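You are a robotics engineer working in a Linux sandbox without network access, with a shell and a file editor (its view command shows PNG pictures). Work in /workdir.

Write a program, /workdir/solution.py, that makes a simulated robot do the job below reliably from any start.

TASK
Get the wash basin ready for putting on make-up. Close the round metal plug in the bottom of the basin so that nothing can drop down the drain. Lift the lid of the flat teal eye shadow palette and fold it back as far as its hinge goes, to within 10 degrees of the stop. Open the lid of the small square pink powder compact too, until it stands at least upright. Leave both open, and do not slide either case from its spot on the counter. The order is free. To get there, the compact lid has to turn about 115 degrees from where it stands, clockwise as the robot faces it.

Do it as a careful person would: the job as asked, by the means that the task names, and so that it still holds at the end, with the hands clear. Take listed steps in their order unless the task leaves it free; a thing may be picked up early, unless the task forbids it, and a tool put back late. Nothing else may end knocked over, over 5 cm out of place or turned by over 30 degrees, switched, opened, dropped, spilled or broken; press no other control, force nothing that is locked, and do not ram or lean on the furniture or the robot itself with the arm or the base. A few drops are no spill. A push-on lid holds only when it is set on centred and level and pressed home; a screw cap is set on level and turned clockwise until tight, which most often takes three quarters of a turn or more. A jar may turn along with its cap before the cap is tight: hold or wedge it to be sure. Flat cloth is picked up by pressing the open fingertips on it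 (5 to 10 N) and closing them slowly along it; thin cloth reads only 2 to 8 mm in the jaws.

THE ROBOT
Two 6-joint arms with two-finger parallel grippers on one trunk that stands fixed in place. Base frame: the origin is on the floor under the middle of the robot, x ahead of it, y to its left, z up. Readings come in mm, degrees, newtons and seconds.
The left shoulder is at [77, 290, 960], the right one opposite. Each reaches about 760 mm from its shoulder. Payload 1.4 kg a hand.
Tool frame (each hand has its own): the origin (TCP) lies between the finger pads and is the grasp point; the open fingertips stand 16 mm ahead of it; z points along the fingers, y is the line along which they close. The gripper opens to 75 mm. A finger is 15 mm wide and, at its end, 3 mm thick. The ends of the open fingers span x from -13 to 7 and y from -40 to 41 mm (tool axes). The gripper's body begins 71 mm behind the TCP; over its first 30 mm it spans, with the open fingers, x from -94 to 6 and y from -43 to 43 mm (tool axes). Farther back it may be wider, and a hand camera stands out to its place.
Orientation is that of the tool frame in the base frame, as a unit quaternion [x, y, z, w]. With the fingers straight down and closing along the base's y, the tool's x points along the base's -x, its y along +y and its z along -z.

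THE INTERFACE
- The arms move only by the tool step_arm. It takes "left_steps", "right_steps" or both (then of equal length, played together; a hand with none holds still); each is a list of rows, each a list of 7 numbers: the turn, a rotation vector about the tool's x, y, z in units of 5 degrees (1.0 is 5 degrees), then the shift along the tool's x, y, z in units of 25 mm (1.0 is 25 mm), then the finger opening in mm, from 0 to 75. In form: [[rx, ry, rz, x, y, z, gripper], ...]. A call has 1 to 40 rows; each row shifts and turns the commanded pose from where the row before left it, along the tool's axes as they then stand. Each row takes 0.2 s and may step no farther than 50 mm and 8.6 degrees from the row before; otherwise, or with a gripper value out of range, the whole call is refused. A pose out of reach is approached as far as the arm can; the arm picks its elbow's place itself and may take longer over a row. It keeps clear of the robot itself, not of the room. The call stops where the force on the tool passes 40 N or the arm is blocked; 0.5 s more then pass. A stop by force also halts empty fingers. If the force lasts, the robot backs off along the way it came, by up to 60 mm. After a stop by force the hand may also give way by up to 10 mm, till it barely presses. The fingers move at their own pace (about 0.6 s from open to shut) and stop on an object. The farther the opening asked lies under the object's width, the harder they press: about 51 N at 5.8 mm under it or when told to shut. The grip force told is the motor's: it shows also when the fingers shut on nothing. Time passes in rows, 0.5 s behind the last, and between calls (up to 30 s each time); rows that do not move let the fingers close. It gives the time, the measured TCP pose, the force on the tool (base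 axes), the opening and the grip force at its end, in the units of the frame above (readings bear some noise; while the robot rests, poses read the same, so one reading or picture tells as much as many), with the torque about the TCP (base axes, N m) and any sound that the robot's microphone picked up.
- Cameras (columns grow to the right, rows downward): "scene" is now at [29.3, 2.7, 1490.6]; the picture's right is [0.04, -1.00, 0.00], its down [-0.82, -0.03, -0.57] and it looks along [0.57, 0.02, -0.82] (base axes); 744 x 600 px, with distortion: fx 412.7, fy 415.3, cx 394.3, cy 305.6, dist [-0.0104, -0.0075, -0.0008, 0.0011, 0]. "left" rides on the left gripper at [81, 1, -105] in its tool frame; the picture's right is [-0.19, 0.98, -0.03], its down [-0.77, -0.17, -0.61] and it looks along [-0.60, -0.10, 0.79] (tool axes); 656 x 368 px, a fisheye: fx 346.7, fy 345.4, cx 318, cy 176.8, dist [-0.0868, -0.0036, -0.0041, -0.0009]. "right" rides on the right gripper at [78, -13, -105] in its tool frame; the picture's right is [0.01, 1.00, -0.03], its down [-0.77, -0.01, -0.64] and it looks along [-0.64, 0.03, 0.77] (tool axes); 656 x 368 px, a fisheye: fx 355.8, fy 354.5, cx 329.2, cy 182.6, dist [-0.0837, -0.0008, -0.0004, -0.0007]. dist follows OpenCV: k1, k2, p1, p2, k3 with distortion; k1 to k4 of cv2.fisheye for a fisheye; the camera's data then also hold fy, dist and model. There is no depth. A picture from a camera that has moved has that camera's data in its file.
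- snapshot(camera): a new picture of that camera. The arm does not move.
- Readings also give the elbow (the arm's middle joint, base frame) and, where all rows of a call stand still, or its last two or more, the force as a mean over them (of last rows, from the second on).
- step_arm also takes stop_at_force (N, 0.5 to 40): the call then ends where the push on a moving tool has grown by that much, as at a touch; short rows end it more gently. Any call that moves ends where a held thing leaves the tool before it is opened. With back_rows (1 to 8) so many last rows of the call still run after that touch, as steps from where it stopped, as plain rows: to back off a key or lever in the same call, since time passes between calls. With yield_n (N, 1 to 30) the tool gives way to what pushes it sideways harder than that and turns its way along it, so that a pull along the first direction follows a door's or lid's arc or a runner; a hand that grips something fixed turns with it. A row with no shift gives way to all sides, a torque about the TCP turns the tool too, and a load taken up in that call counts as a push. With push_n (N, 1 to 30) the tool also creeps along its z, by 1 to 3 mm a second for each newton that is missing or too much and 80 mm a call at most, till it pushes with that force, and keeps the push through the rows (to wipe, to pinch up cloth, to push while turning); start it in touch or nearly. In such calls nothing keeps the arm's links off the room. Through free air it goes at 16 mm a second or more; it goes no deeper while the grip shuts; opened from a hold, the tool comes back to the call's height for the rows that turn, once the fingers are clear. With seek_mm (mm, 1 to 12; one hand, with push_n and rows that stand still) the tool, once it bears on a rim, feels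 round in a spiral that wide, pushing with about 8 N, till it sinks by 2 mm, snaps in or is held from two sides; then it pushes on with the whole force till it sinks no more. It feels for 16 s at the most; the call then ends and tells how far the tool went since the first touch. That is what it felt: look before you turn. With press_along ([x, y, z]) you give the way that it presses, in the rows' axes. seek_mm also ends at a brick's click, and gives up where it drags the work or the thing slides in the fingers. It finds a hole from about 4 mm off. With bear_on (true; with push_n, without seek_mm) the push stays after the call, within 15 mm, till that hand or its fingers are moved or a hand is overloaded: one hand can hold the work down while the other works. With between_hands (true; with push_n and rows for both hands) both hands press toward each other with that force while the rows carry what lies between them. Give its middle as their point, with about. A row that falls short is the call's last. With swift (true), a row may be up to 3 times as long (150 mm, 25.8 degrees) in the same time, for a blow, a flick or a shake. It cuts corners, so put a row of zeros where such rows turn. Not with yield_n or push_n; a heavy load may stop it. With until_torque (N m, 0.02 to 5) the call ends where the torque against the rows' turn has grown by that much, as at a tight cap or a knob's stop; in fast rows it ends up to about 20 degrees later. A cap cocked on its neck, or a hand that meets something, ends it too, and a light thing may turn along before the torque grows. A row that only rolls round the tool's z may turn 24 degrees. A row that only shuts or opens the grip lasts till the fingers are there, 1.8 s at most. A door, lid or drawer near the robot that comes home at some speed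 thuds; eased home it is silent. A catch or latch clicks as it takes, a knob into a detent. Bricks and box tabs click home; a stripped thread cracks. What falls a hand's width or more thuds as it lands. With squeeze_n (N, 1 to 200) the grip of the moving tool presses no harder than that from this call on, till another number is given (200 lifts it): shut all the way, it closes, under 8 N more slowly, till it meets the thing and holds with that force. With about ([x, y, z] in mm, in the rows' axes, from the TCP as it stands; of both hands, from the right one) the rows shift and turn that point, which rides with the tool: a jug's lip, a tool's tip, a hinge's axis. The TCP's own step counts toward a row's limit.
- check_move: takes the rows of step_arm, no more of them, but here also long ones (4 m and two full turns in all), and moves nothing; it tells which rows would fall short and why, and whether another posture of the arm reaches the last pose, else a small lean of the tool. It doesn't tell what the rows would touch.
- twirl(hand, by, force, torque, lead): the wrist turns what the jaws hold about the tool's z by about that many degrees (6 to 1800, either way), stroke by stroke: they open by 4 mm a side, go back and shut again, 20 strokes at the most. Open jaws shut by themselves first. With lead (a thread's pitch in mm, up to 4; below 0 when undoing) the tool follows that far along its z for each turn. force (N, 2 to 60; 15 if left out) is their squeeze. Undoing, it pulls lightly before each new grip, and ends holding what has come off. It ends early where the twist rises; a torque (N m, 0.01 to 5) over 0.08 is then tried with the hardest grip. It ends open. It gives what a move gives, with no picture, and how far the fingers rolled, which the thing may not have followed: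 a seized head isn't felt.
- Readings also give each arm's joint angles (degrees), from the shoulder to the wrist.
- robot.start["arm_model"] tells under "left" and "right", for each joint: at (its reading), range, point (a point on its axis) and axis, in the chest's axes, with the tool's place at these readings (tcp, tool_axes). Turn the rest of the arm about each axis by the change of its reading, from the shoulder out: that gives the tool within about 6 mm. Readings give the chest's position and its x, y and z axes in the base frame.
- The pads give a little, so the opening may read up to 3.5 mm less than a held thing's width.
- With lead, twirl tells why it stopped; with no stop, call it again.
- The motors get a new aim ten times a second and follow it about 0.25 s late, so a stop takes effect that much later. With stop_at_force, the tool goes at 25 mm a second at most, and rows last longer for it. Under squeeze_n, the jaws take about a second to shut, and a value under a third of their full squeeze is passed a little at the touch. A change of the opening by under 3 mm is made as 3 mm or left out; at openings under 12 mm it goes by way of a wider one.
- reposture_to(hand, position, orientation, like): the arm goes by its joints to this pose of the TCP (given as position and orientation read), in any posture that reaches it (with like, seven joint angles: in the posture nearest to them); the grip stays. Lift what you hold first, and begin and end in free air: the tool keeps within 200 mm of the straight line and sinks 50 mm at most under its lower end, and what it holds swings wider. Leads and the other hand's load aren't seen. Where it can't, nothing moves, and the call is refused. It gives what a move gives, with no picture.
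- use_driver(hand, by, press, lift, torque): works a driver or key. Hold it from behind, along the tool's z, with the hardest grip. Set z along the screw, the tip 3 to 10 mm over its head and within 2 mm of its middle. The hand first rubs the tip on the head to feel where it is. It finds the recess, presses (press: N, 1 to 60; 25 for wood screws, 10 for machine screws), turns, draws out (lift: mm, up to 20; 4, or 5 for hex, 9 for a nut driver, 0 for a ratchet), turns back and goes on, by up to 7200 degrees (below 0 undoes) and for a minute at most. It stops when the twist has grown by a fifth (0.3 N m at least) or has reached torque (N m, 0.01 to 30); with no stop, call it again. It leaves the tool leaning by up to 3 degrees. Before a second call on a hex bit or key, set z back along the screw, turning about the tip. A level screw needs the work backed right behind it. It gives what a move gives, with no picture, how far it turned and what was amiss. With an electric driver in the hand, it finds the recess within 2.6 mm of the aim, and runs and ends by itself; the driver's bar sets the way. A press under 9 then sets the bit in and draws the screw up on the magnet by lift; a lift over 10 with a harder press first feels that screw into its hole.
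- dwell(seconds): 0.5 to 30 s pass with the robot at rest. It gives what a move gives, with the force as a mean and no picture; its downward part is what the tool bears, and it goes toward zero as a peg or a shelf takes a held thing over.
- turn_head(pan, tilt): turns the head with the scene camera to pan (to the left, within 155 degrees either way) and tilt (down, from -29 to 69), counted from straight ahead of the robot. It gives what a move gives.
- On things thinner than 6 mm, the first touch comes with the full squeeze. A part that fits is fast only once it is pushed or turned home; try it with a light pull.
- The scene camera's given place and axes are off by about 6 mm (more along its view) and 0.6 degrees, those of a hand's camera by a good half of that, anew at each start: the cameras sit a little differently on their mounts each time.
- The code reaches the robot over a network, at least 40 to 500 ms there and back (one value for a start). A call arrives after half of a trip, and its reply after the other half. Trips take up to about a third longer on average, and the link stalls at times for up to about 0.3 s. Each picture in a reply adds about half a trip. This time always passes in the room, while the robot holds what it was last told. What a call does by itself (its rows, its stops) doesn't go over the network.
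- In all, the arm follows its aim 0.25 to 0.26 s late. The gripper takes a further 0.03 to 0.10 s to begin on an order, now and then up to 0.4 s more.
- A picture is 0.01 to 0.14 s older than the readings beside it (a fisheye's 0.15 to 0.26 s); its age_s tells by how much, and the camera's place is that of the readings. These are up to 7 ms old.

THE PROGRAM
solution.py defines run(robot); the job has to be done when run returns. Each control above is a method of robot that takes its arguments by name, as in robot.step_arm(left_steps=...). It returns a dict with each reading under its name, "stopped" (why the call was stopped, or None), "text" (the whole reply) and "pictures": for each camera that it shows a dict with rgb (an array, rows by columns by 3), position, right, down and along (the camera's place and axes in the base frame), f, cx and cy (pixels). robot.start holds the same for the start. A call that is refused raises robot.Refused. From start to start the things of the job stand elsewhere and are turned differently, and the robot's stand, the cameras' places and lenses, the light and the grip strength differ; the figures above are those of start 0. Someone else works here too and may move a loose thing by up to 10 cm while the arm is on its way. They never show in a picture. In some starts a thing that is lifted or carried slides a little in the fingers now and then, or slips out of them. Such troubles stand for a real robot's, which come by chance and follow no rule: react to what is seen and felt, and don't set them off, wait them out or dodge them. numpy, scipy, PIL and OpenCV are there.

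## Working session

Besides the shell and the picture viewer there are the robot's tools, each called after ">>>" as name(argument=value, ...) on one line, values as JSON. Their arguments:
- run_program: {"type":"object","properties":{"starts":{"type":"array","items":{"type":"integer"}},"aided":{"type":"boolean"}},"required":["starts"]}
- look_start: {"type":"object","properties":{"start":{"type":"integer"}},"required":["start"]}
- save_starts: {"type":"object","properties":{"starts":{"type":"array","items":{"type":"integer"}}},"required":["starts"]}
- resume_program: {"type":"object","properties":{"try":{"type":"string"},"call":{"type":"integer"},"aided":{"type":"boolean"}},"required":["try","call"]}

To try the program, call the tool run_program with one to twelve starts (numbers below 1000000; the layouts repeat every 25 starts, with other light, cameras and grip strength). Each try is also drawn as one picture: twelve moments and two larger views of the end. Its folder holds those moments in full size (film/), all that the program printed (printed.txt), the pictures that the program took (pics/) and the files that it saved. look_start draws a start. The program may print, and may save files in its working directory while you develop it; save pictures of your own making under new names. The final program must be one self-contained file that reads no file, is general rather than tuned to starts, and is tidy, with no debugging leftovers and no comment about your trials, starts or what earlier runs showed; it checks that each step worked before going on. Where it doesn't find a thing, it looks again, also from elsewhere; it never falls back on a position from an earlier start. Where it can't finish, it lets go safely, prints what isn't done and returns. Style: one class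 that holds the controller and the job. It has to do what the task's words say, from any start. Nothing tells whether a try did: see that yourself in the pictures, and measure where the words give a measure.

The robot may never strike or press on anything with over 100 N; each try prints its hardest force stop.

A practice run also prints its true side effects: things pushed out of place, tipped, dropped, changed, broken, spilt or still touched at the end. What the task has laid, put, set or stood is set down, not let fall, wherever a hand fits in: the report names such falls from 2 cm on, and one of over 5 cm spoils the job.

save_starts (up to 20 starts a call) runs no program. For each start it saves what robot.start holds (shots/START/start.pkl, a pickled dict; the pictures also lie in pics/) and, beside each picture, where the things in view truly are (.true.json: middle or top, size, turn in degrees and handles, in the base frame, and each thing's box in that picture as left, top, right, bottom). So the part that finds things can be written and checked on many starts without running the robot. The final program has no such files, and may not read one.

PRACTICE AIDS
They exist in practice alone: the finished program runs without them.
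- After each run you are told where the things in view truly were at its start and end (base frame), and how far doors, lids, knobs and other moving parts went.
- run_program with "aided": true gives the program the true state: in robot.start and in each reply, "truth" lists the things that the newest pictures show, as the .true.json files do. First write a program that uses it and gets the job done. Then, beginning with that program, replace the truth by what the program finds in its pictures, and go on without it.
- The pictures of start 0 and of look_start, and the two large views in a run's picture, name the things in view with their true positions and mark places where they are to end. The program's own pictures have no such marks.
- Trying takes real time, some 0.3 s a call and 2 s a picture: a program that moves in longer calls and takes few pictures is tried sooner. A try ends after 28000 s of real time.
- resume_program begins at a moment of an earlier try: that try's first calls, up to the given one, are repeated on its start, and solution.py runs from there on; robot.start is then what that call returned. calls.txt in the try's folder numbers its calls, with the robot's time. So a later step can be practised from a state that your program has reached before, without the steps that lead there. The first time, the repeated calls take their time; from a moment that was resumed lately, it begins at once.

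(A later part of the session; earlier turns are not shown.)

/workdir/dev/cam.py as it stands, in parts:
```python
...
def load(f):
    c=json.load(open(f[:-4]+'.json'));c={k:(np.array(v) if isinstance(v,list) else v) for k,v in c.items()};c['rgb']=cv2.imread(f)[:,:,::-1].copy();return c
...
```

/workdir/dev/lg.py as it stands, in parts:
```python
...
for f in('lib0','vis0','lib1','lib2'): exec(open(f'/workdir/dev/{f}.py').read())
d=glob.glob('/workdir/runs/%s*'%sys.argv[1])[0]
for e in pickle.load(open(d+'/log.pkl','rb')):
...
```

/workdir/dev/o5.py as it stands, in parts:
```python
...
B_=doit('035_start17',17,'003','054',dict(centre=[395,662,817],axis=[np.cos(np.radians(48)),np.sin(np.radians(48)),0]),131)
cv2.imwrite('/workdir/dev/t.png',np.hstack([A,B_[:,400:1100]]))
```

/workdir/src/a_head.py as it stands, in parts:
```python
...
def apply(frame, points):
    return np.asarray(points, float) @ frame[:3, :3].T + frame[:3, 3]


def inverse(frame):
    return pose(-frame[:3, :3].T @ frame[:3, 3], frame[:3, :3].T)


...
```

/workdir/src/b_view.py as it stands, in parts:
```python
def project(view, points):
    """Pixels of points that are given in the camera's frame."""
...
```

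>>> run_program(starts=[0,1,2,3,5,6,9,11,14,18,23,24], aided=true)

```text
start 0: the program ran to its end; ended at 42 s after 11 calls; force stops 0; side effects: none; picture: runs/044_start0/film.png
truly, at the start (base frame, mm): basin stopper middle [588.0, -122.0, 700.0], slid to 14.0 (shut 0.0, open 14.0); compact lid middle [731.0, 101.0, 814.0], turned to -0.0 degrees (shut 0.0, open 115.0); compact lid middle [321.0, -78.0, 814.0], turned to -0.0 degrees (shut 0.0, open 115.0); powder compact middle [321.0, -77.0, 803.0], turned 6.0 degrees; soap pump middle [504.0, -322.0, 972.0], slid to -0.0 (shut 0.0, open 12.0); soap bottle middle [500.0, -328.0, 875.0], turned -155.0 degrees; small rubber duck middle [571.0, -343.0, 1058.0], turned -171.0 degrees; bath soap box middle [526.0, -393.0, 1054.0], turned -141.0 degrees; tip-out tray middle [490.0, 59.0, 664.0], turned to -0.0 degrees (shut 0.0, open 40.0); cold basin tap middle [621.0, -293.0, 846.0], turned to 0.0 degrees (shut 0.0, open 120.0); toothbrush middle [619.0, -344.0, 1129.0], turned -51.0 degrees; drain lift rod middle [674.0, -271.0, 869.0], slid to -0.0 (shut 0.0, open 20.0); hot basin tap middle [706.0, -223.0, 846.0], turned to 0.0 degrees (shut 0.0, open 120.0)
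truly, at the end (base frame, mm): basin stopper middle [588.0, -122.0, 700.0], slid to 14.0 (shut 0.0, open 14.0); compact lid middle [731.0, 101.0, 814.0], turned to -0.0 degrees (shut 0.0, open 115.0); compact lid middle [321.0, -78.0, 814.0], turned to -0.0 degrees (shut 0.0, open 115.0); toothbrush middle [619.0, -344.0, 1129.0], turned -51.0 degrees; bathroom light switch middle [672.0, 297.0, 1202.0], turned to 50.0 degrees (shut 0.0, open 50.0); small rubber duck middle [571.0, -343.0, 1058.0], turned -171.0 degrees; bath soap box middle [526.0, -393.0, 1054.0], turned -141.0 degrees; fan switch middle [705.0, 257.0, 1193.0], turned to -0.0 degrees (shut 0.0, open 50.0); soap pump middle [504.0, -322.0, 972.0], slid to -0.0 (shut 0.0, open 12.0); right mirror door middle [490.0, -367.0, 1728.0], slid to 0.0 (shut 0.0, open 225.0)
truly, parts that move: basin stopper slides from 0 (shut) to 14 (open) mm: 14 at the start, 14 to 14 on the way, 14 at the end; compact lid turns from 0 (shut) to 115 (open) degrees: -0 at the start, -0 to -0 on the way, -0 at the end; compact lid turns from 0 (shut) to 115 (open) degrees: -0 at the start, -0 to -0 on the way, -0 at the end; soap pump slides from 0 (shut) to 12 (open) mm: -0 at the start, -0 to -0 on the way, -0 at the end; tip-out tray turns from 0 (shut) to 40 (open) degrees: -0 at the start, -0 to -0 on the way, -0 at the end; cold basin tap turns from 0 (shut) to 120 (open) degrees: 0 at the start, 0 to 0 on the way, 0 at the end; drain lift rod slides from 0 (shut) to 20 (open) mm: -0 at the start, -0 to -0 on the way, -0 at the end; hot basin tap turns from 0 (shut) to 120 (open) degrees: 0 at the start, 0 to 0 on the way, 0 at the end
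plid left 11 [array([ 15.6,  71.5,  30.2,  39.9,  78.8, 105.7])] 0.05489540100097656
clid left 122 [array([ 63. ,  51.3,  57.7,  77. , 114.3, -75.7])] 0.07334280014038086
basin stopper right 64 [array([ 25. ,  65. ,  48.4,  60.1, 118.4, -82.7])] 0.06306266784667969

start 1: the program ran to its end; ended at 42 s after 11 calls; force stops 0; side effects: none; picture: runs/044_start1/film.png
truly, at the start (base frame, mm): basin stopper middle [518.0, 348.0, 702.0], slid to 14.0 (shut 0.0, open 14.0); compact lid middle [343.0, 608.0, 815.0], turned to -0.0 degrees (shut 0.0, open 115.0); compact lid middle [339.0, 135.0, 815.0], turned to -0.0 degrees (shut 0.0, open 115.0); flush lever middle [486.0, -252.0, 686.0], turned to -0.0 degrees (shut 0.0, open 32.0); body lotion pump middle [591.0, -422.0, 945.0], slid to -0.0 (shut 0.0, open 12.0); body lotion bottle middle [596.0, -417.0, 840.0], turned -105.0 degrees; powder compact middle [339.0, 135.0, 805.0], turned -154.0 degrees; tank lid middle [592.0, -434.0, 739.0], turned 177.0 degrees; sprayer trigger middle [573.0, -163.0, 686.0], turned to -0.0 degrees (shut 0.0, open 9.0); framed picture middle [670.0, -429.0, 921.0], turned -93.0 degrees; bidet sprayer middle [608.0, -155.0, 666.0], turned 177.0 degrees; tip-out tray middle [318.0, 396.0, 666.0], turned to -0.0 degrees (shut 0.0, open 40.0); soap pump middle [608.0, 135.0, 974.0], slid to -0.0 (shut 0.0, open 12.0); eye shadow palette middle [343.0, 608.0, 805.0], turned 125.0 degrees; soap bottle middle [603.0, 129.0, 877.0], turned -161.0 degrees; small rubber duck middle [671.0, 187.0, 1060.0], turned -123.0 degrees
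truly, at the end (base frame, mm): basin stopper middle [518.0, 348.0, 702.0], slid to 14.0 (shut 0.0, open 14.0); compact lid middle [343.0, 608.0, 815.0], turned to -0.0 degrees (shut 0.0, open 115.0); compact lid middle [339.0, 135.0, 815.0], turned to -0.0 degrees (shut 0.0, open 115.0); toothbrush middle [704.0, 222.0, 1131.0], turned -3.0 degrees; small rubber duck middle [671.0, 187.0, 1060.0], turned -123.0 degrees; bath soap box middle [679.0, 120.0, 1056.0], turned -93.0 degrees; soap pump middle [608.0, 135.0, 974.0], slid to -0.0 (shut 0.0, open 12.0)
truly, parts that move: basin stopper slides from 0 (shut) to 14 (open) mm: 14 at the start, 14 to 14 on the way, 14 at the end; compact lid turns from 0 (shut) to 115 (open) degrees: -0 at the start, -0 to -0 on the way, -0 at the end; compact lid turns from 0 (shut) to 115 (open) degrees: -0 at the start, -0 to -0 on the way, -0 at the end; flush lever turns from 0 (shut) to 32 (open) degrees: -0 at the start, -0 to -0 on the way, -0 at the end; body lotion pump slides from 0 (shut) to 12 (open) mm: -0 at the start, -0 to -0 on the way, -0 at the end; sprayer trigger turns from 0 (shut) to 9 (open) degrees: -0 at the start, -0 to -0 on the way, -0 at the end; tip-out tray turns from 0 (shut) to 40 (open) degrees: -0 at the start, -0 to -0 on the way, -0 at the end; soap pump slides from 0 (shut) to 12 (open) mm: -0 at the start, -0 to -0 on the way, -0 at the end
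plid left 124 [array([-39.9,  47.2,  65.2,  80.7, 111.5, -57.4])] 0.07710790634155273
clid right 91 [array([ 64.3,  61.3,  38.7,  77.4, 114.9, -96.3])] 0.067840576171875
basin stopper left 158 [array([-14.4,  44.2,  87.5,  47.1,  60.9,  72. ])] 0.0797731876373291

start 2: the program ran to its end; ended at 35 s after 11 calls; force stops 0; side effects: none; picture: runs/044_start2/film.png
truly, at the start (base frame, mm): basin stopper middle [694.0, 194.0, 711.0], slid to 14.0 (shut 0.0, open 14.0); compact lid middle [591.0, 437.0, 824.0], turned to -0.0 degrees (shut 0.0, open 115.0); compact lid middle [527.0, -69.0, 824.0], turned to -0.0 degrees (shut 0.0, open 115.0); bathroom light switch middle [392.0, 496.0, 1213.0], turned to 50.0 degrees (shut 0.0, open 50.0); powder compact middle [527.0, -69.0, 814.0], turned 74.0 degrees; fan switch middle [444.0, 501.0, 1204.0], turned to -0.0 degrees (shut 0.0, open 50.0); tip-out tray middle [489.0, 213.0, 675.0], turned to -0.0 degrees (shut 0.0, open 40.0); eye shadow palette middle [591.0, 436.0, 815.0], turned -127.0 degrees
truly, at the end (base frame, mm): basin stopper middle [694.0, 194.0, 711.0], slid to 14.0 (shut 0.0, open 14.0); compact lid middle [591.0, 437.0, 824.0], turned to -0.0 degrees (shut 0.0, open 115.0); compact lid middle [527.0, -69.0, 824.0], turned to -0.0 degrees (shut 0.0, open 115.0); fan switch middle [444.0, 501.0, 1204.0], turned to -0.0 degrees (shut 0.0, open 50.0)
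truly, parts that move: basin stopper slides from 0 (shut) to 14 (open) mm: 14 at the start, 14 to 14 on the way, 14 at the end; compact lid turns from 0 (shut) to 115 (open) degrees: -0 at the start, -0 to -0 on the way, -0 at the end; compact lid turns from 0 (shut) to 115 (open) degrees: -0 at the start, -0 to -0 on the way, -0 at the end; bathroom light switch turns from 0 (shut) to 50 (open) degrees: 50 at the start, 50 to 50 on the way, 50 at the end; fan switch turns from 0 (shut) to 50 (open) degrees: -0 at the start, -0 to -0 on the way, -0 at the end; tip-out tray turns from 0 (shut) to 40 (open) degrees: -0 at the start, -0 to -0 on the way, -0 at the end; hot basin tap turns from 0 (shut) to 120 (open) degrees: 0 at the start, 0 to 0 on the way, 0 at the end; drain lift rod slides from 0 (shut) to 20 (open) mm: -0 at the start, -0 to -0 on the way, -0 at the end
plid left 36 [array([ -2.6,  56.6,  51.5,  66.6, 127.6, -54. ])] 0.06609034538269043
clid right 120 [array([ 19.5,  60.6,  38. ,  77. ,  65.4, 100.4])] 0.06776833534240723
basin stopper left 50 [array([  3. ,  70. ,  41.2,  44.6,  59.4, 102.7])] 0.0578463077545166

start 3: the program ran to its end; ended at 38 s after 11 calls; force stops 0; side effects: none; picture: runs/044_start3/film.png
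truly, at the start (base frame, mm): basin stopper middle [691.0, -33.0, 695.0], slid to 14.0 (shut 0.0, open 14.0); compact lid middle [635.0, 243.0, 810.0], turned to -0.0 degrees (shut 0.0, open 115.0); compact lid middle [493.0, -217.0, 809.0], turned to -0.0 degrees (shut 0.0, open 115.0); powder compact middle [494.0, -217.0, 799.0], turned -104.0 degrees; bathroom light switch middle [436.0, 309.0, 1198.0], turned to 50.0 degrees (shut 0.0, open 50.0); fan switch middle [488.0, 307.0, 1188.0], turned to -0.0 degrees (shut 0.0, open 50.0); tip-out tray middle [491.0, 15.0, 660.0], turned to -0.0 degrees (shut 0.0, open 40.0); eye shadow palette middle [636.0, 243.0, 800.0], turned -82.0 degrees
truly, at the end (base frame, mm): basin stopper middle [691.0, -33.0, 695.0], slid to 14.0 (shut 0.0, open 14.0); compact lid middle [635.0, 243.0, 810.0], turned to -0.0 degrees (shut 0.0, open 115.0); compact lid middle [493.0, -217.0, 809.0], turned to -0.0 degrees (shut 0.0, open 115.0); bathroom light switch middle [436.0, 309.0, 1198.0], turned to 50.0 degrees (shut 0.0, open 50.0); fan switch middle [488.0, 307.0, 1188.0], turned to -0.0 degrees (shut 0.0, open 50.0)
truly, parts that move: basin stopper slides from 0 (shut) to 14 (open) mm: 14 at the start, 14 to 14 on the way, 14 at the end; compact lid turns from 0 (shut) to 115 (open) degrees: -0 at the start, -0 to -0 on the way, -0 at the end; compact lid turns from 0 (shut) to 115 (open) degrees: -0 at the start, -0 to -0 on the way, -0 at the end; bathroom light switch turns from 0 (shut) to 50 (open) degrees: 50 at the start, 50 to 50 on the way, 50 at the end; fan switch turns from 0 (shut) to 50 (open) degrees: -0 at the start, -0 to -0 on the way, -0 at the end; tip-out tray turns from 0 (shut) to 40 (open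) degrees: -0 at the start, -0 to -0 on the way, -0 at the end; hot basin tap turns from 0 (shut) to 120 (open) degrees: 0 at the start, 0 to 0 on the way, 0 at the end; soap pump slides from 0 (shut) to 12 (open) mm: -0 at the start, -0 to -0 on the way, -0 at the end
plid left 3 [array([ 19.7,  61.1,  51.3,  60.6, 133. , -25.7])] 0.06084871292114258
clid right 199 [array([ 19. ,  44.4,  71.1,  68.6, 114.7, -80.1])] 0.1381542682647705
basin stopper right 22 [array([18.4, 80.1, 26.6, 45.5, 63.2, 94.8])] 0.06465291976928711

start 5: the program ran to its end; ended at 43 s after 11 calls; force stops 0; side effects: none; picture: runs/044_start5/film.png
truly, at the start (base frame, mm): basin stopper middle [613.0, -42.0, 701.0], slid to 14.0 (shut 0.0, open 14.0); compact lid middle [751.0, 192.0, 816.0], turned to -0.0 degrees (shut 0.0, open 115.0); compact lid middle [317.0, -76.0, 814.0], turned to -0.0 degrees (shut 0.0, open 115.0); powder compact middle [318.0, -75.0, 805.0], turned -54.0 degrees; tip-out tray middle [492.0, 125.0, 666.0], turned to -0.0 degrees (shut 0.0, open 40.0); soap pump middle [585.0, -295.0, 973.0], slid to -0.0 (shut 0.0, open 12.0); soap bottle middle [579.0, -300.0, 876.0], turned -169.0 degrees; bath soap box middle [588.0, -319.0, 1056.0], turned -133.0 degrees; small rubber duck middle [626.0, -263.0, 1059.0], turned -163.0 degrees
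truly, at the end (base frame, mm): basin stopper middle [613.0, -42.0, 701.0], slid to 14.0 (shut 0.0, open 14.0); compact lid middle [751.0, 192.0, 816.0], turned to -0.0 degrees (shut 0.0, open 115.0); compact lid middle [317.0, -76.0, 814.0], turned to -0.0 degrees (shut 0.0, open 115.0); bathroom light switch middle [640.0, 385.0, 1204.0], turned to 50.0 degrees (shut 0.0, open 50.0); toothbrush middle [673.0, -258.0, 1131.0], turned -43.0 degrees; fan switch middle [678.0, 349.0, 1194.0], turned to -0.0 degrees (shut 0.0, open 50.0); bath soap box middle [588.0, -319.0, 1056.0], turned -133.0 degrees; small rubber duck middle [626.0, -263.0, 1059.0], turned -163.0 degrees; right mirror door middle [549.0, -297.0, 1729.0], slid to 0.0 (shut 0.0, open 225.0); soap pump middle [585.0, -295.0, 973.0], slid to -0.0 (shut 0.0, open 12.0)
truly, parts that move: basin stopper slides from 0 (shut) to 14 (open) mm: 14 at the start, 14 to 14 on the way, 14 at the end; compact lid turns from 0 (shut) to 115 (open) degrees: -0 at the start, -0 to -0 on the way, -0 at the end; compact lid turns from 0 (shut) to 115 (open) degrees: -0 at the start, -0 to -0 on the way, -0 at the end; tip-out tray turns from 0 (shut) to 40 (open) degrees: -0 at the start, -0 to -0 on the way, -0 at the end; soap pump slides from 0 (shut) to 12 (open) mm: -0 at the start, -0 to -0 on the way, -0 at the end; bathroom light switch turns from 0 (shut) to 50 (open) degrees: 50 at the start, 50 to 50 on the way, 50 at the end; fan switch turns from 0 (shut) to 50 (open) degrees: -0 at the start, -0 to -0 on the way, -0 at the end; hot basin tap turns from 0 (shut) to 120 (open) degrees: 0 at the start, 0 to 0 on the way, 0 at the end
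plid left 8 [array([ 3.3, 69.6, 36.5, 37.7, 64. , 74.6])] 0.055616140365600586
clid left 121 [array([ 63.4,  50.2,  59.6,  76.3, 114.3, -75.3])] 0.07722973823547363
basin stopper right 43 [array([ 34.1,  71.5,  39.5,  55.6, 126.2, -83.3])] 0.06483650207519531

start 6: the program ran to its end; ended at 46 s after 11 calls; force stops 0; side effects: none; picture: runs/044_start6/film.png
truly, at the start (base frame, mm): basin stopper middle [532.0, 342.0, 703.0], slid to 14.0 (shut 0.0, open 14.0); compact lid middle [513.0, 607.0, 817.0], turned to -0.0 degrees (shut 0.0, open 115.0); compact lid middle [438.0, 104.0, 816.0], turned to -0.0 degrees (shut 0.0, open 115.0); powder compact middle [438.0, 104.0, 806.0], turned 75.0 degrees; tip-out tray middle [333.0, 392.0, 667.0], turned to -0.0 degrees (shut 0.0, open 40.0); soap pump middle [605.0, 150.0, 974.0], slid to -0.0 (shut 0.0, open 12.0); soap bottle middle [606.0, 143.0, 877.0], turned -113.0 degrees; eye shadow palette middle [513.0, 606.0, 807.0], turned 173.0 degrees; bathroom light switch middle [280.0, 686.0, 1205.0], turned to 50.0 degrees (shut 0.0, open 50.0); fan switch middle [332.0, 683.0, 1195.0], turned to -0.0 degrees (shut 0.0, open 50.0); bath soap box middle [691.0, 113.0, 1057.0], turned -93.0 degrees
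truly, at the end (base frame, mm): basin stopper middle [532.0, 342.0, 703.0], slid to 14.0 (shut 0.0, open 14.0); compact lid middle [513.0, 607.0, 817.0], turned to -0.0 degrees (shut 0.0, open 115.0); compact lid middle [438.0, 104.0, 816.0], turned to -0.0 degrees (shut 0.0, open 115.0); toothbrush middle [717.0, 215.0, 1132.0], turned -3.0 degrees; small rubber duck middle [684.0, 180.0, 1060.0], turned -123.0 degrees; bath soap box middle [691.0, 113.0, 1057.0], turned -93.0 degrees; soap pump middle [605.0, 150.0, 974.0], slid to -0.0 (shut 0.0, open 12.0)
truly, parts that move: basin stopper slides from 0 (shut) to 14 (open) mm: 14 at the start, 14 to 14 on the way, 14 at the end; compact lid turns from 0 (shut) to 115 (open) degrees: -0 at the start, -0 to -0 on the way, -0 at the end; compact lid turns from 0 (shut) to 115 (open) degrees: -0 at the start, -0 to -0 on the way, -0 at the end; tip-out tray turns from 0 (shut) to 40 (open) degrees: -0 at the start, -0 to -0 on the way, -0 at the end; soap pump slides from 0 (shut) to 12 (open) mm: -0 at the start, -0 to -0 on the way, -0 at the end; bathroom light switch turns from 0 (shut) to 50 (open) degrees: 50 at the start, 50 to 50 on the way, 50 at the end; fan switch turns from 0 (shut) to 50 (open) degrees: -0 at the start, -0 to -0 on the way, -0 at the end; hot basin tap turns from 0 (shut) to 120 (open) degrees: 0 at the start, 0 to 0 on the way, 0 at the end
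plid left 64 [array([-23. ,  52.4,  60.4,  56. , 126.8, -79.7])] 0.0644083023071289
clid left 205 [array([ 35.1,  47.1,  65. ,  79.1, 112.5, -62.7])] 0.07202386856079102
basin stopper left 156 [array([-13.2,  46.4,  83.2,  48.5,  61. ,  73.4])] 0.07335615158081055

start 9: the program ran to its end; ended at 36 s after 11 calls; force stops 0; side effects: none; picture: runs/044_start9/film.png
truly, at the start (base frame, mm): basin stopper middle [623.0, -96.0, 701.0], slid to 14.0 (shut 0.0, open 14.0); compact lid middle [729.0, 208.0, 814.0], turned to -0.0 degrees (shut 0.0, open 115.0); compact lid middle [380.0, -108.0, 814.0], turned to -0.0 degrees (shut 0.0, open 115.0); sprayer trigger middle [280.0, -479.0, 685.0], turned to -0.0 degrees (shut 0.0, open 9.0); bidet sprayer middle [310.0, -500.0, 665.0], turned 129.0 degrees; body lotion bottle middle [108.0, -666.0, 842.0], turned -153.0 degrees; framed picture middle [148.0, -729.0, 923.0], turned -141.0 degrees; bath soap box middle [562.0, -368.0, 1056.0], turned -141.0 degrees; soap pump middle [540.0, -289.0, 973.0], slid to -0.0 (shut 0.0, open 12.0); powder compact middle [380.0, -107.0, 804.0], turned -58.0 degrees; flush lever middle [156.0, -475.0, 685.0], turned to -0.0 degrees (shut 0.0, open 32.0); soap bottle middle [535.0, -296.0, 876.0], turned -154.0 degrees; small rubber duck middle [607.0, -317.0, 1059.0], turned -171.0 degrees; tank lid middle [93.0, -674.0, 740.0], turned 129.0 degrees; tip-out tray middle [525.0, 85.0, 665.0], turned to -0.0 degrees (shut 0.0, open 40.0); toothbrush middle [654.0, -318.0, 1131.0], turned -51.0 degrees
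truly, at the end (base frame, mm): basin stopper middle [623.0, -96.0, 701.0], slid to 14.0 (shut 0.0, open 14.0); compact lid middle [729.0, 208.0, 814.0], turned to -0.0 degrees (shut 0.0, open 115.0); compact lid middle [380.0, -108.0, 814.0], turned to -0.0 degrees (shut 0.0, open 115.0); toothbrush middle [654.0, -318.0, 1131.0], turned -51.0 degrees; bathroom light switch middle [706.0, 323.0, 1203.0], turned to 50.0 degrees (shut 0.0, open 50.0); bath soap box middle [562.0, -368.0, 1056.0], turned -141.0 degrees; small rubber duck middle [607.0, -317.0, 1059.0], turned -171.0 degrees; fan switch middle [739.0, 282.0, 1194.0], turned to -0.0 degrees (shut 0.0, open 50.0); soap pump middle [540.0, -289.0, 973.0], slid to -0.0 (shut 0.0, open 12.0); right mirror door middle [526.0, -341.0, 1729.0], slid to 0.0 (shut 0.0, open 225.0)
truly, parts that move: basin stopper slides from 0 (shut) to 14 (open) mm: 14 at the start, 14 to 14 on the way, 14 at the end; compact lid turns from 0 (shut) to 115 (open) degrees: -0 at the start, -0 to -0 on the way, -0 at the end; compact lid turns from 0 (shut) to 115 (open) degrees: -0 at the start, -0 to -0 on the way, -0 at the end; sprayer trigger turns from 0 (shut) to 9 (open) degrees: -0 at the start, -0 to -0 on the way, -0 at the end; soap pump slides from 0 (shut) to 12 (open) mm: -0 at the start, -0 to -0 on the way, -0 at the end; flush lever turns from 0 (shut) to 32 (open) degrees: -0 at the start, -0 to -0 on the way, -0 at the end; tip-out tray turns from 0 (shut) to 40 (open) degrees: -0 at the start, -0 to -0 on the way, -0 at the end; bathroom light switch turns from 0 (shut) to 50 (open) degrees: 50 at the start, 50 to 50 on the way, 50 at the end
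plid left 12 [array([ 4.8, 62.1, 48.4, 33.4, 72.2, 96.8])] 0.05377006530761719
clid right 222 [array([ 37.5,  41.8,  75.4,  81.8, 106.6, -39.7])] 0.08111095428466797
basin stopper right 48 [array([ 28.5,  62.6,  57.6,  42.7, 124.7, -89.9])] 0.06104707717895508

start 11: the program ran to its end; ended at 47 s after 11 calls; force stops 0; side effects: none; picture: runs/044_start11/film.png
truly, at the start (base frame, mm): basin stopper middle [495.0, 409.0, 706.0], slid to 14.0 (shut 0.0, open 14.0); compact lid middle [454.0, 684.0, 819.0], turned to -0.0 degrees (shut 0.0, open 115.0); compact lid middle [473.0, 177.0, 818.0], turned to -0.0 degrees (shut 0.0, open 115.0); flush lever middle [522.0, -191.0, 690.0], turned to -0.0 degrees (shut 0.0, open 32.0); body lotion bottle middle [646.0, -344.0, 849.0], turned -99.0 degrees; body lotion pump middle [641.0, -350.0, 953.0], slid to -0.0 (shut 0.0, open 12.0); tank lid middle [644.0, -361.0, 745.0], turned -177.0 degrees; framed picture middle [721.0, -349.0, 929.0], turned -87.0 degrees; sprayer trigger middle [599.0, -94.0, 690.0], turned to -0.0 degrees (shut 0.0, open 9.0); powder compact middle [473.0, 176.0, 809.0], turned 108.0 degrees; tip-out tray middle [291.0, 438.0, 670.0], turned to -0.0 degrees (shut 0.0, open 40.0); bidet sprayer middle [630.0, -75.0, 670.0], turned -163.0 degrees; soap pump middle [631.0, 218.0, 978.0], slid to -0.0 (shut 0.0, open 12.0); fan switch middle [260.0, 728.0, 1199.0], turned to -0.0 degrees (shut 0.0, open 50.0); bathroom light switch middle [208.0, 725.0, 1208.0], turned to 50.0 degrees (shut 0.0, open 50.0); small rubber duck middle [663.0, 265.0, 1064.0], turned -117.0 degrees
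truly, at the end (base frame, mm): basin stopper middle [495.0, 409.0, 706.0], slid to 14.0 (shut 0.0, open 14.0); compact lid middle [454.0, 684.0, 819.0], turned to -0.0 degrees (shut 0.0, open 115.0); compact lid middle [473.0, 177.0, 818.0], turned to -0.0 degrees (shut 0.0, open 115.0); toothbrush middle [692.0, 302.0, 1135.0], turned 3.0 degrees; small rubber duck middle [663.0, 265.0, 1064.0], turned -117.0 degrees; bath soap box middle [677.0, 198.0, 1060.0], turned -87.0 degrees
truly, parts that move: basin stopper slides from 0 (shut) to 14 (open) mm: 14 at the start, 14 to 14 on the way, 14 at the end; compact lid turns from 0 (shut) to 115 (open) degrees: -0 at the start, -0 to -0 on the way, -0 at the end; compact lid turns from 0 (shut) to 115 (open) degrees: -0 at the start, -0 to -0 on the way, -0 at the end; flush lever turns from 0 (shut) to 32 (open) degrees: -0 at the start, -0 to -0 on the way, -0 at the end; body lotion pump slides from 0 (shut) to 12 (open) mm: -0 at the start, -0 to -0 on the way, -0 at the end; sprayer trigger turns from 0 (shut) to 9 (open) degrees: -0 at the start, -0 to -0 on the way, -0 at the end; tip-out tray turns from 0 (shut) to 40 (open) degrees: -0 at the start, -0 to -0 on the way, -0 at the end; soap pump slides from 0 (shut) to 12 (open) mm: -0 at the start, -0 to -0 on the way, -0 at the end
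plid left 59 [array([-32.5,  64.5,  36.8,  75.5, 128.1, -66.6])] 0.06346988677978516
clid left 204 [array([ 8.8, 46.7, 65.1, 77.7, 66.8, 66.8])] 0.142378568649292
basin stopper left 144 [array([-23.1,  44.6,  85.7,  53.3,  61.1,  62. ])] 0.08564519882202148

start 14: the program ran to its end; ended at 36 s after 11 calls; force stops 0; side effects: none; picture: runs/044_start14/film.png
truly, at the start (base frame, mm): basin stopper middle [608.0, -11.0, 712.0], slid to 14.0 (shut 0.0, open 14.0); compact lid middle [405.0, -129.0, 824.0], turned to -0.0 degrees (shut 0.0, open 115.0); powder compact middle [405.0, -130.0, 815.0], turned -165.0 degrees; soap pump middle [551.0, -240.0, 983.0], slid to -0.0 (shut 0.0, open 12.0); tip-out tray middle [487.0, 156.0, 676.0], turned to -0.0 degrees (shut 0.0, open 40.0); soap bottle middle [548.0, -247.0, 886.0], turned -145.0 degrees; bath soap box middle [581.0, -288.0, 1066.0], turned -133.0 degrees; small rubber duck middle [619.0, -232.0, 1069.0], turned -163.0 degrees; toothbrush middle [667.0, -227.0, 1141.0], turned -43.0 degrees; cold basin tap middle [662.0, -176.0, 858.0], turned to 0.0 degrees (shut 0.0, open 120.0)
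truly, at the end (base frame, mm): basin stopper middle [608.0, -11.0, 712.0], slid to 14.0 (shut 0.0, open 14.0); compact lid middle [743.0, 237.0, 823.0], turned to -0.0 degrees (shut 0.0, open 115.0); compact lid middle [405.0, -129.0, 824.0], turned to -0.0 degrees (shut 0.0, open 115.0); bathroom light switch middle [637.0, 415.0, 1214.0], turned to 50.0 degrees (shut 0.0, open 50.0); toothbrush middle [667.0, -227.0, 1141.0], turned -43.0 degrees; fan switch middle [674.0, 379.0, 1205.0], turned to -0.0 degrees (shut 0.0, open 50.0); bath soap box middle [581.0, -288.0, 1066.0], turned -133.0 degrees; small rubber duck middle [619.0, -232.0, 1069.0], turned -163.0 degrees; soap pump middle [551.0, -240.0, 983.0], slid to -0.0 (shut 0.0, open 12.0); right mirror door middle [542.0, -266.0, 1739.0], slid to 0.0 (shut 0.0, open 225.0)
truly, parts that move: basin stopper slides from 0 (shut) to 14 (open) mm: 14 at the start, 14 to 14 on the way, 14 at the end; compact lid turns from 0 (shut) to 115 (open) degrees: -0 at the start, -0 to -0 on the way, -0 at the end; soap pump slides from 0 (shut) to 12 (open) mm: -0 at the start, -0 to -0 on the way, -0 at the end; tip-out tray turns from 0 (shut) to 40 (open) degrees: -0 at the start, -0 to -0 on the way, -0 at the end; cold basin tap turns from 0 (shut) to 120 (open) degrees: 0 at the start, 0 to 0 on the way, 0 at the end; bathroom light switch turns from 0 (shut) to 50 (open) degrees: 50 at the start, 50 to 50 on the way, 50 at the end; fan switch turns from 0 (shut) to 50 (open) degrees: -0 at the start, -0 to -0 on the way, -0 at the end; compact lid turns from 0 (shut) to 115 (open) degrees: -0 at the start, -0 to -0 on the way, -0 at the end
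plid left 11 [array([ 1.7, 68. , 34.6, 42.1, 70.4, 94.2])] 0.07674574851989746
clid right 217 [array([18.4, 38.9, 77.5, 77.3, 68.9, 55.8])] 0.0767214298248291
basin stopper right 36 [array([  34.1,   60.1,   60.7,   33.5,  119.4, -105.7])] 0.059528350830078125

start 18: the program ran to its end; ended at 42 s after 11 calls; force stops 0; side effects: none; picture: runs/044_start18/film.png
truly, at the start (base frame, mm): basin stopper middle [552.0, -23.0, 710.0], slid to 14.0 (shut 0.0, open 14.0); compact lid middle [314.0, -96.0, 822.0], turned to -0.0 degrees (shut 0.0, open 115.0); powder compact middle [315.0, -96.0, 813.0], turned -102.0 degrees; soap pump middle [468.0, -222.0, 982.0], slid to -0.0 (shut 0.0, open 12.0); soap bottle middle [462.0, -226.0, 885.0], turned -173.0 degrees; bath soap box middle [507.0, -298.0, 1065.0], turned -137.0 degrees; small rubber duck middle [548.0, -244.0, 1068.0], turned -167.0 degrees; tip-out tray middle [444.0, 152.0, 674.0], turned to -0.0 degrees (shut 0.0, open 40.0); toothbrush middle [596.0, -243.0, 1140.0], turned -47.0 degrees; cold basin tap middle [595.0, -192.0, 856.0], turned to 0.0 degrees (shut 0.0, open 120.0)
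truly, at the end (base frame, mm): basin stopper middle [552.0, -23.0, 710.0], slid to 14.0 (shut 0.0, open 14.0); compact lid middle [758.0, 135.0, 825.0], turned to -0.0 degrees (shut 0.0, open 115.0); compact lid middle [314.0, -96.0, 822.0], turned to -0.0 degrees (shut 0.0, open 115.0); toothbrush middle [596.0, -243.0, 1140.0], turned -47.0 degrees; bath soap box middle [507.0, -298.0, 1065.0], turned -137.0 degrees; small rubber duck middle [548.0, -244.0, 1068.0], turned -167.0 degrees; bathroom light switch middle [611.0, 400.0, 1212.0], turned to 50.0 degrees (shut 0.0, open 50.0); soap pump middle [468.0, -222.0, 982.0], slid to -0.0 (shut 0.0, open 12.0); fan switch middle [646.0, 362.0, 1203.0], turned to -0.0 degrees (shut 0.0, open 50.0); right mirror door middle [469.0, -273.0, 1738.0], slid to 0.0 (shut 0.0, open 225.0)
truly, parts that move: basin stopper slides from 0 (shut) to 14 (open) mm: 14 at the start, 14 to 14 on the way, 14 at the end; compact lid turns from 0 (shut) to 115 (open) degrees: -0 at the start, -0 to -0 on the way, -0 at the end; soap pump slides from 0 (shut) to 12 (open) mm: -0 at the start, -0 to -0 on the way, -0 at the end; tip-out tray turns from 0 (shut) to 40 (open) degrees: -0 at the start, -0 to -0 on the way, -0 at the end; cold basin tap turns from 0 (shut) to 120 (open) degrees: 0 at the start, 0 to 0 on the way, 0 at the end; bathroom light switch turns from 0 (shut) to 50 (open) degrees: 50 at the start, 50 to 50 on the way, 50 at the end; fan switch turns from 0 (shut) to 50 (open) degrees: -0 at the start, -0 to -0 on the way, -0 at the end; compact lid turns from 0 (shut) to 115 (open) degrees: -0 at the start, -0 to -0 on the way, -0 at the end
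plid left 4 [array([14.1, 68.6, 37.7, 30.6, 84. , 99.1])] 0.0500788688659668
clid left 116 [array([49.6, 47.9, 61.8, 70.4, 65. , 89.6])] 0.0830528736114502
basin stopper right 48 [array([ 39.8,  59.3,  61.3,  50.3, 127.3, -76.3])] 0.07078051567077637

start 23: the program ran to its end; ended at 36 s after 11 calls; force stops 0; side effects: none; picture: runs/044_start23/film.png
truly, at the start (base frame, mm): basin stopper middle [700.0, 42.0, 709.0], slid to 14.0 (shut 0.0, open 14.0); compact lid middle [638.0, 289.0, 824.0], turned to -0.0 degrees (shut 0.0, open 115.0); compact lid middle [705.0, -204.0, 821.0], turned to -0.0 degrees (shut 0.0, open 115.0); bathroom light switch middle [456.0, 392.0, 1211.0], turned to 50.0 degrees (shut 0.0, open 50.0); fan switch middle [508.0, 388.0, 1201.0], turned to -0.0 degrees (shut 0.0, open 50.0); tip-out tray middle [501.0, 97.0, 673.0], turned to -0.0 degrees (shut 0.0, open 40.0)
truly, at the end (base frame, mm): basin stopper middle [700.0, 42.0, 709.0], slid to 14.0 (shut 0.0, open 14.0); compact lid middle [638.0, 289.0, 824.0], turned to -0.0 degrees (shut 0.0, open 115.0); compact lid middle [705.0, -204.0, 821.0], turned to -0.0 degrees (shut 0.0, open 115.0); bathroom light switch middle [456.0, 392.0, 1211.0], turned to 50.0 degrees (shut 0.0, open 50.0); fan switch middle [508.0, 388.0, 1201.0], turned to -0.0 degrees (shut 0.0, open 50.0)
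truly, parts that move: basin stopper slides from 0 (shut) to 14 (open) mm: 14 at the start, 14 to 14 on the way, 14 at the end; compact lid turns from 0 (shut) to 115 (open) degrees: -0 at the start, -0 to -0 on the way, -0 at the end; compact lid turns from 0 (shut) to 115 (open) degrees: -0 at the start, -0 to -0 on the way, -0 at the end; bathroom light switch turns from 0 (shut) to 50 (open) degrees: 50 at the start, 50 to 50 on the way, 50 at the end; fan switch turns from 0 (shut) to 50 (open) degrees: -0 at the start, -0 to -0 on the way, -0 at the end; tip-out tray turns from 0 (shut) to 40 (open) degrees: -0 at the start, -0 to -0 on the way, -0 at the end; hot basin tap turns from 0 (shut) to 120 (open) degrees: 0 at the start, 0 to 0 on the way, 0 at the end; drain lift rod slides from 0 (shut) to 20 (open) mm: -0 at the start, -0 to -0 on the way, -0 at the end
plid left 30 [array([ -1.1,  55.8,  48.2,  57.2,  76. , 105.5])] 0.059903860092163086
clid right 27 [array([ 3.1, 64.3, 39.4, 46.4, 65.5, 99.3])] 0.05311918258666992
basin stopper left 18 [array([  23.2,   72.2,   40.3,   33.2,  107.2, -111.8])] 0.05954432487487793

start 24: the program ran to its end; ended at 38 s after 11 calls; force stops 0; side effects: none; picture: runs/044_start24/film.png
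truly, at the start (base frame, mm): basin stopper middle [623.0, -31.0, 706.0], slid to 14.0 (shut 0.0, open 14.0); compact lid middle [766.0, 190.0, 820.0], turned to -0.0 degrees (shut 0.0, open 115.0); compact lid middle [371.0, -82.0, 819.0], turned to -0.0 degrees (shut 0.0, open 115.0); powder compact middle [371.0, -82.0, 809.0], turned 7.0 degrees; soap pump middle [565.0, -241.0, 978.0], slid to -0.0 (shut 0.0, open 12.0); soap bottle middle [563.0, -248.0, 880.0], turned -134.0 degrees; bath soap box middle [617.0, -310.0, 1060.0], turned -129.0 degrees; small rubber duck middle [650.0, -251.0, 1064.0], turned -159.0 degrees; tip-out tray middle [490.0, 127.0, 670.0], turned to -0.0 degrees (shut 0.0, open 40.0); cold basin tap middle [689.0, -192.0, 852.0], turned to 0.0 degrees (shut 0.0, open 120.0); toothbrush middle [697.0, -243.0, 1135.0], turned -39.0 degrees
truly, at the end (base frame, mm): basin stopper middle [623.0, -31.0, 706.0], slid to 14.0 (shut 0.0, open 14.0); compact lid middle [766.0, 190.0, 820.0], turned to -0.0 degrees (shut 0.0, open 115.0); compact lid middle [371.0, -82.0, 819.0], turned to -0.0 degrees (shut 0.0, open 115.0); bathroom light switch middle [620.0, 396.0, 1208.0], turned to 50.0 degrees (shut 0.0, open 50.0); fan switch middle [661.0, 363.0, 1199.0], turned to -0.0 degrees (shut 0.0, open 50.0); toothbrush middle [697.0, -243.0, 1135.0], turned -39.0 degrees; bath soap box middle [617.0, -310.0, 1060.0], turned -129.0 degrees; small rubber duck middle [650.0, -251.0, 1064.0], turned -159.0 degrees; soap pump middle [565.0, -241.0, 978.0], slid to -0.0 (shut 0.0, open 12.0)
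truly, parts that move: basin stopper slides from 0 (shut) to 14 (open) mm: 14 at the start, 14 to 14 on the way, 14 at the end; compact lid turns from 0 (shut) to 115 (open) degrees: -0 at the start, -0 to -0 on the way, -0 at the end; compact lid turns from 0 (shut) to 115 (open) degrees: -0 at the start, -0 to -0 on the way, -0 at the end; soap pump slides from 0 (shut) to 12 (open) mm: -0 at the start, -0 to -0 on the way, -0 at the end; tip-out tray turns from 0 (shut) to 40 (open) degrees: -0 at the start, -0 to -0 on the way, -0 at the end; cold basin tap turns from 0 (shut) to 120 (open) degrees: 0 at the start, 0 to 0 on the way, 0 at the end; bathroom light switch turns from 0 (shut) to 50 (open) degrees: 50 at the start, 50 to 50 on the way, 50 at the end; fan switch turns from 0 (shut) to 50 (open) degrees: -0 at the start, -0 to -0 on the way, -0 at the end
plid left 4 [array([ 8.5, 67.5, 40.8, 29.1, 80.2, 95. ])] 0.05561375617980957
clid right 212 [array([28. , 41.4, 74.7, 81.2, 71.7, 45.2])] 0.0837397575378418
basin stopper right 41 [array([  31.4,   60.8,   61. ,   31.2,  118.2, -108.5])] 0.06398320198059082
```

```bash
cd /workdir && cat > dev/vw.py <<'E'
import glob,pickle,sys
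exec(''.join(open(f).read() for f in sorted(glob.glob('/workdir/src/[a-z]_*.py'))))
np.set_printoptions(precision=1,suppress=True,linewidth=200)
def dirs(pat): return sorted(glob.glob('/workdir/runs/'+pat+('' if '_' in pat else '_*')),key=lambda d:(d.split('_start')[0],int(d.split('start')[-1])))
def views(d):
    out=[SimpleNamespace(**v) for v in pickle.load(open(d+'/views.pkl','rb'))]
    for v in out: v.rgb=v.rgb.astype(np.float32);v.tag=d.split('start')[-1]+':'+str(v.n)
    return out
def pix(v,P): return project(v,apply(inverse(v.camera),P))
def bgr(v): return np.ascontiguousarray(v.rgb[...,::-1].astype(np.uint8))
def crop(im,c,w,h,s=1):
    M=np.array([[s,0,w/2-s*c[0]],[0,s,h/2-s*c[1]]],float);return cv2.warpAffine(im,M,(w,h),flags=cv2.INTER_CUBIC),M
def dots(im,uv,col=(0,0,255),M=None,r=1):
    for p in np.reshape(uv,(-1,2)):
        if M is not None: p=M@np.r_[p,1]
        if np.abs(p).max()<5000: cv2.circle(im,(int(round(p[0])),int(round(p[1]))),r,col,-1)
def sheet(ims,cols,tags=None,out='/workdir/dev/t.png'):
    ims=[i.copy() for i in ims]
    for i,t in zip(ims,tags or []): cv2.putText(i,str(t),(3,14),0,.5,(0,0,255),1)
    while len(ims)%cols: ims.append(ims[0]*0)
    cv2.imwrite(out,np.vstack([np.hstack(ims[i:i+cols]) for i in range(0,len(ims),cols)]))
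E
cat > dev/q.py <<'E'
exec(open('dev/vw.py').read())
ims=[];tags=[]
for d in dirs('044'):
    v=views(d)[0];ims.append(crop(bgr(v),pix(v,v.truth['basin stopper']['centre'])-[0,15],390,330,1.25)[0]);tags.append(v.tag)
sheet(ims,4,tags)
ims=[];tags=[]
for k,n in enumerate(('plid','clid','basin stopper')):
  for d in dirs('044'):
    v=views(d)[1+k];ims.append(crop(bgr(v),pix(v,v.truth[n]['centre']),260,210 if k<2 else 160,[1,1.3,1][k])[0]);tags.append(v.tag)
sheet(ims,6,tags,'dev/t2.png')
E
python dev/q.py
```

```text
(no output)
```

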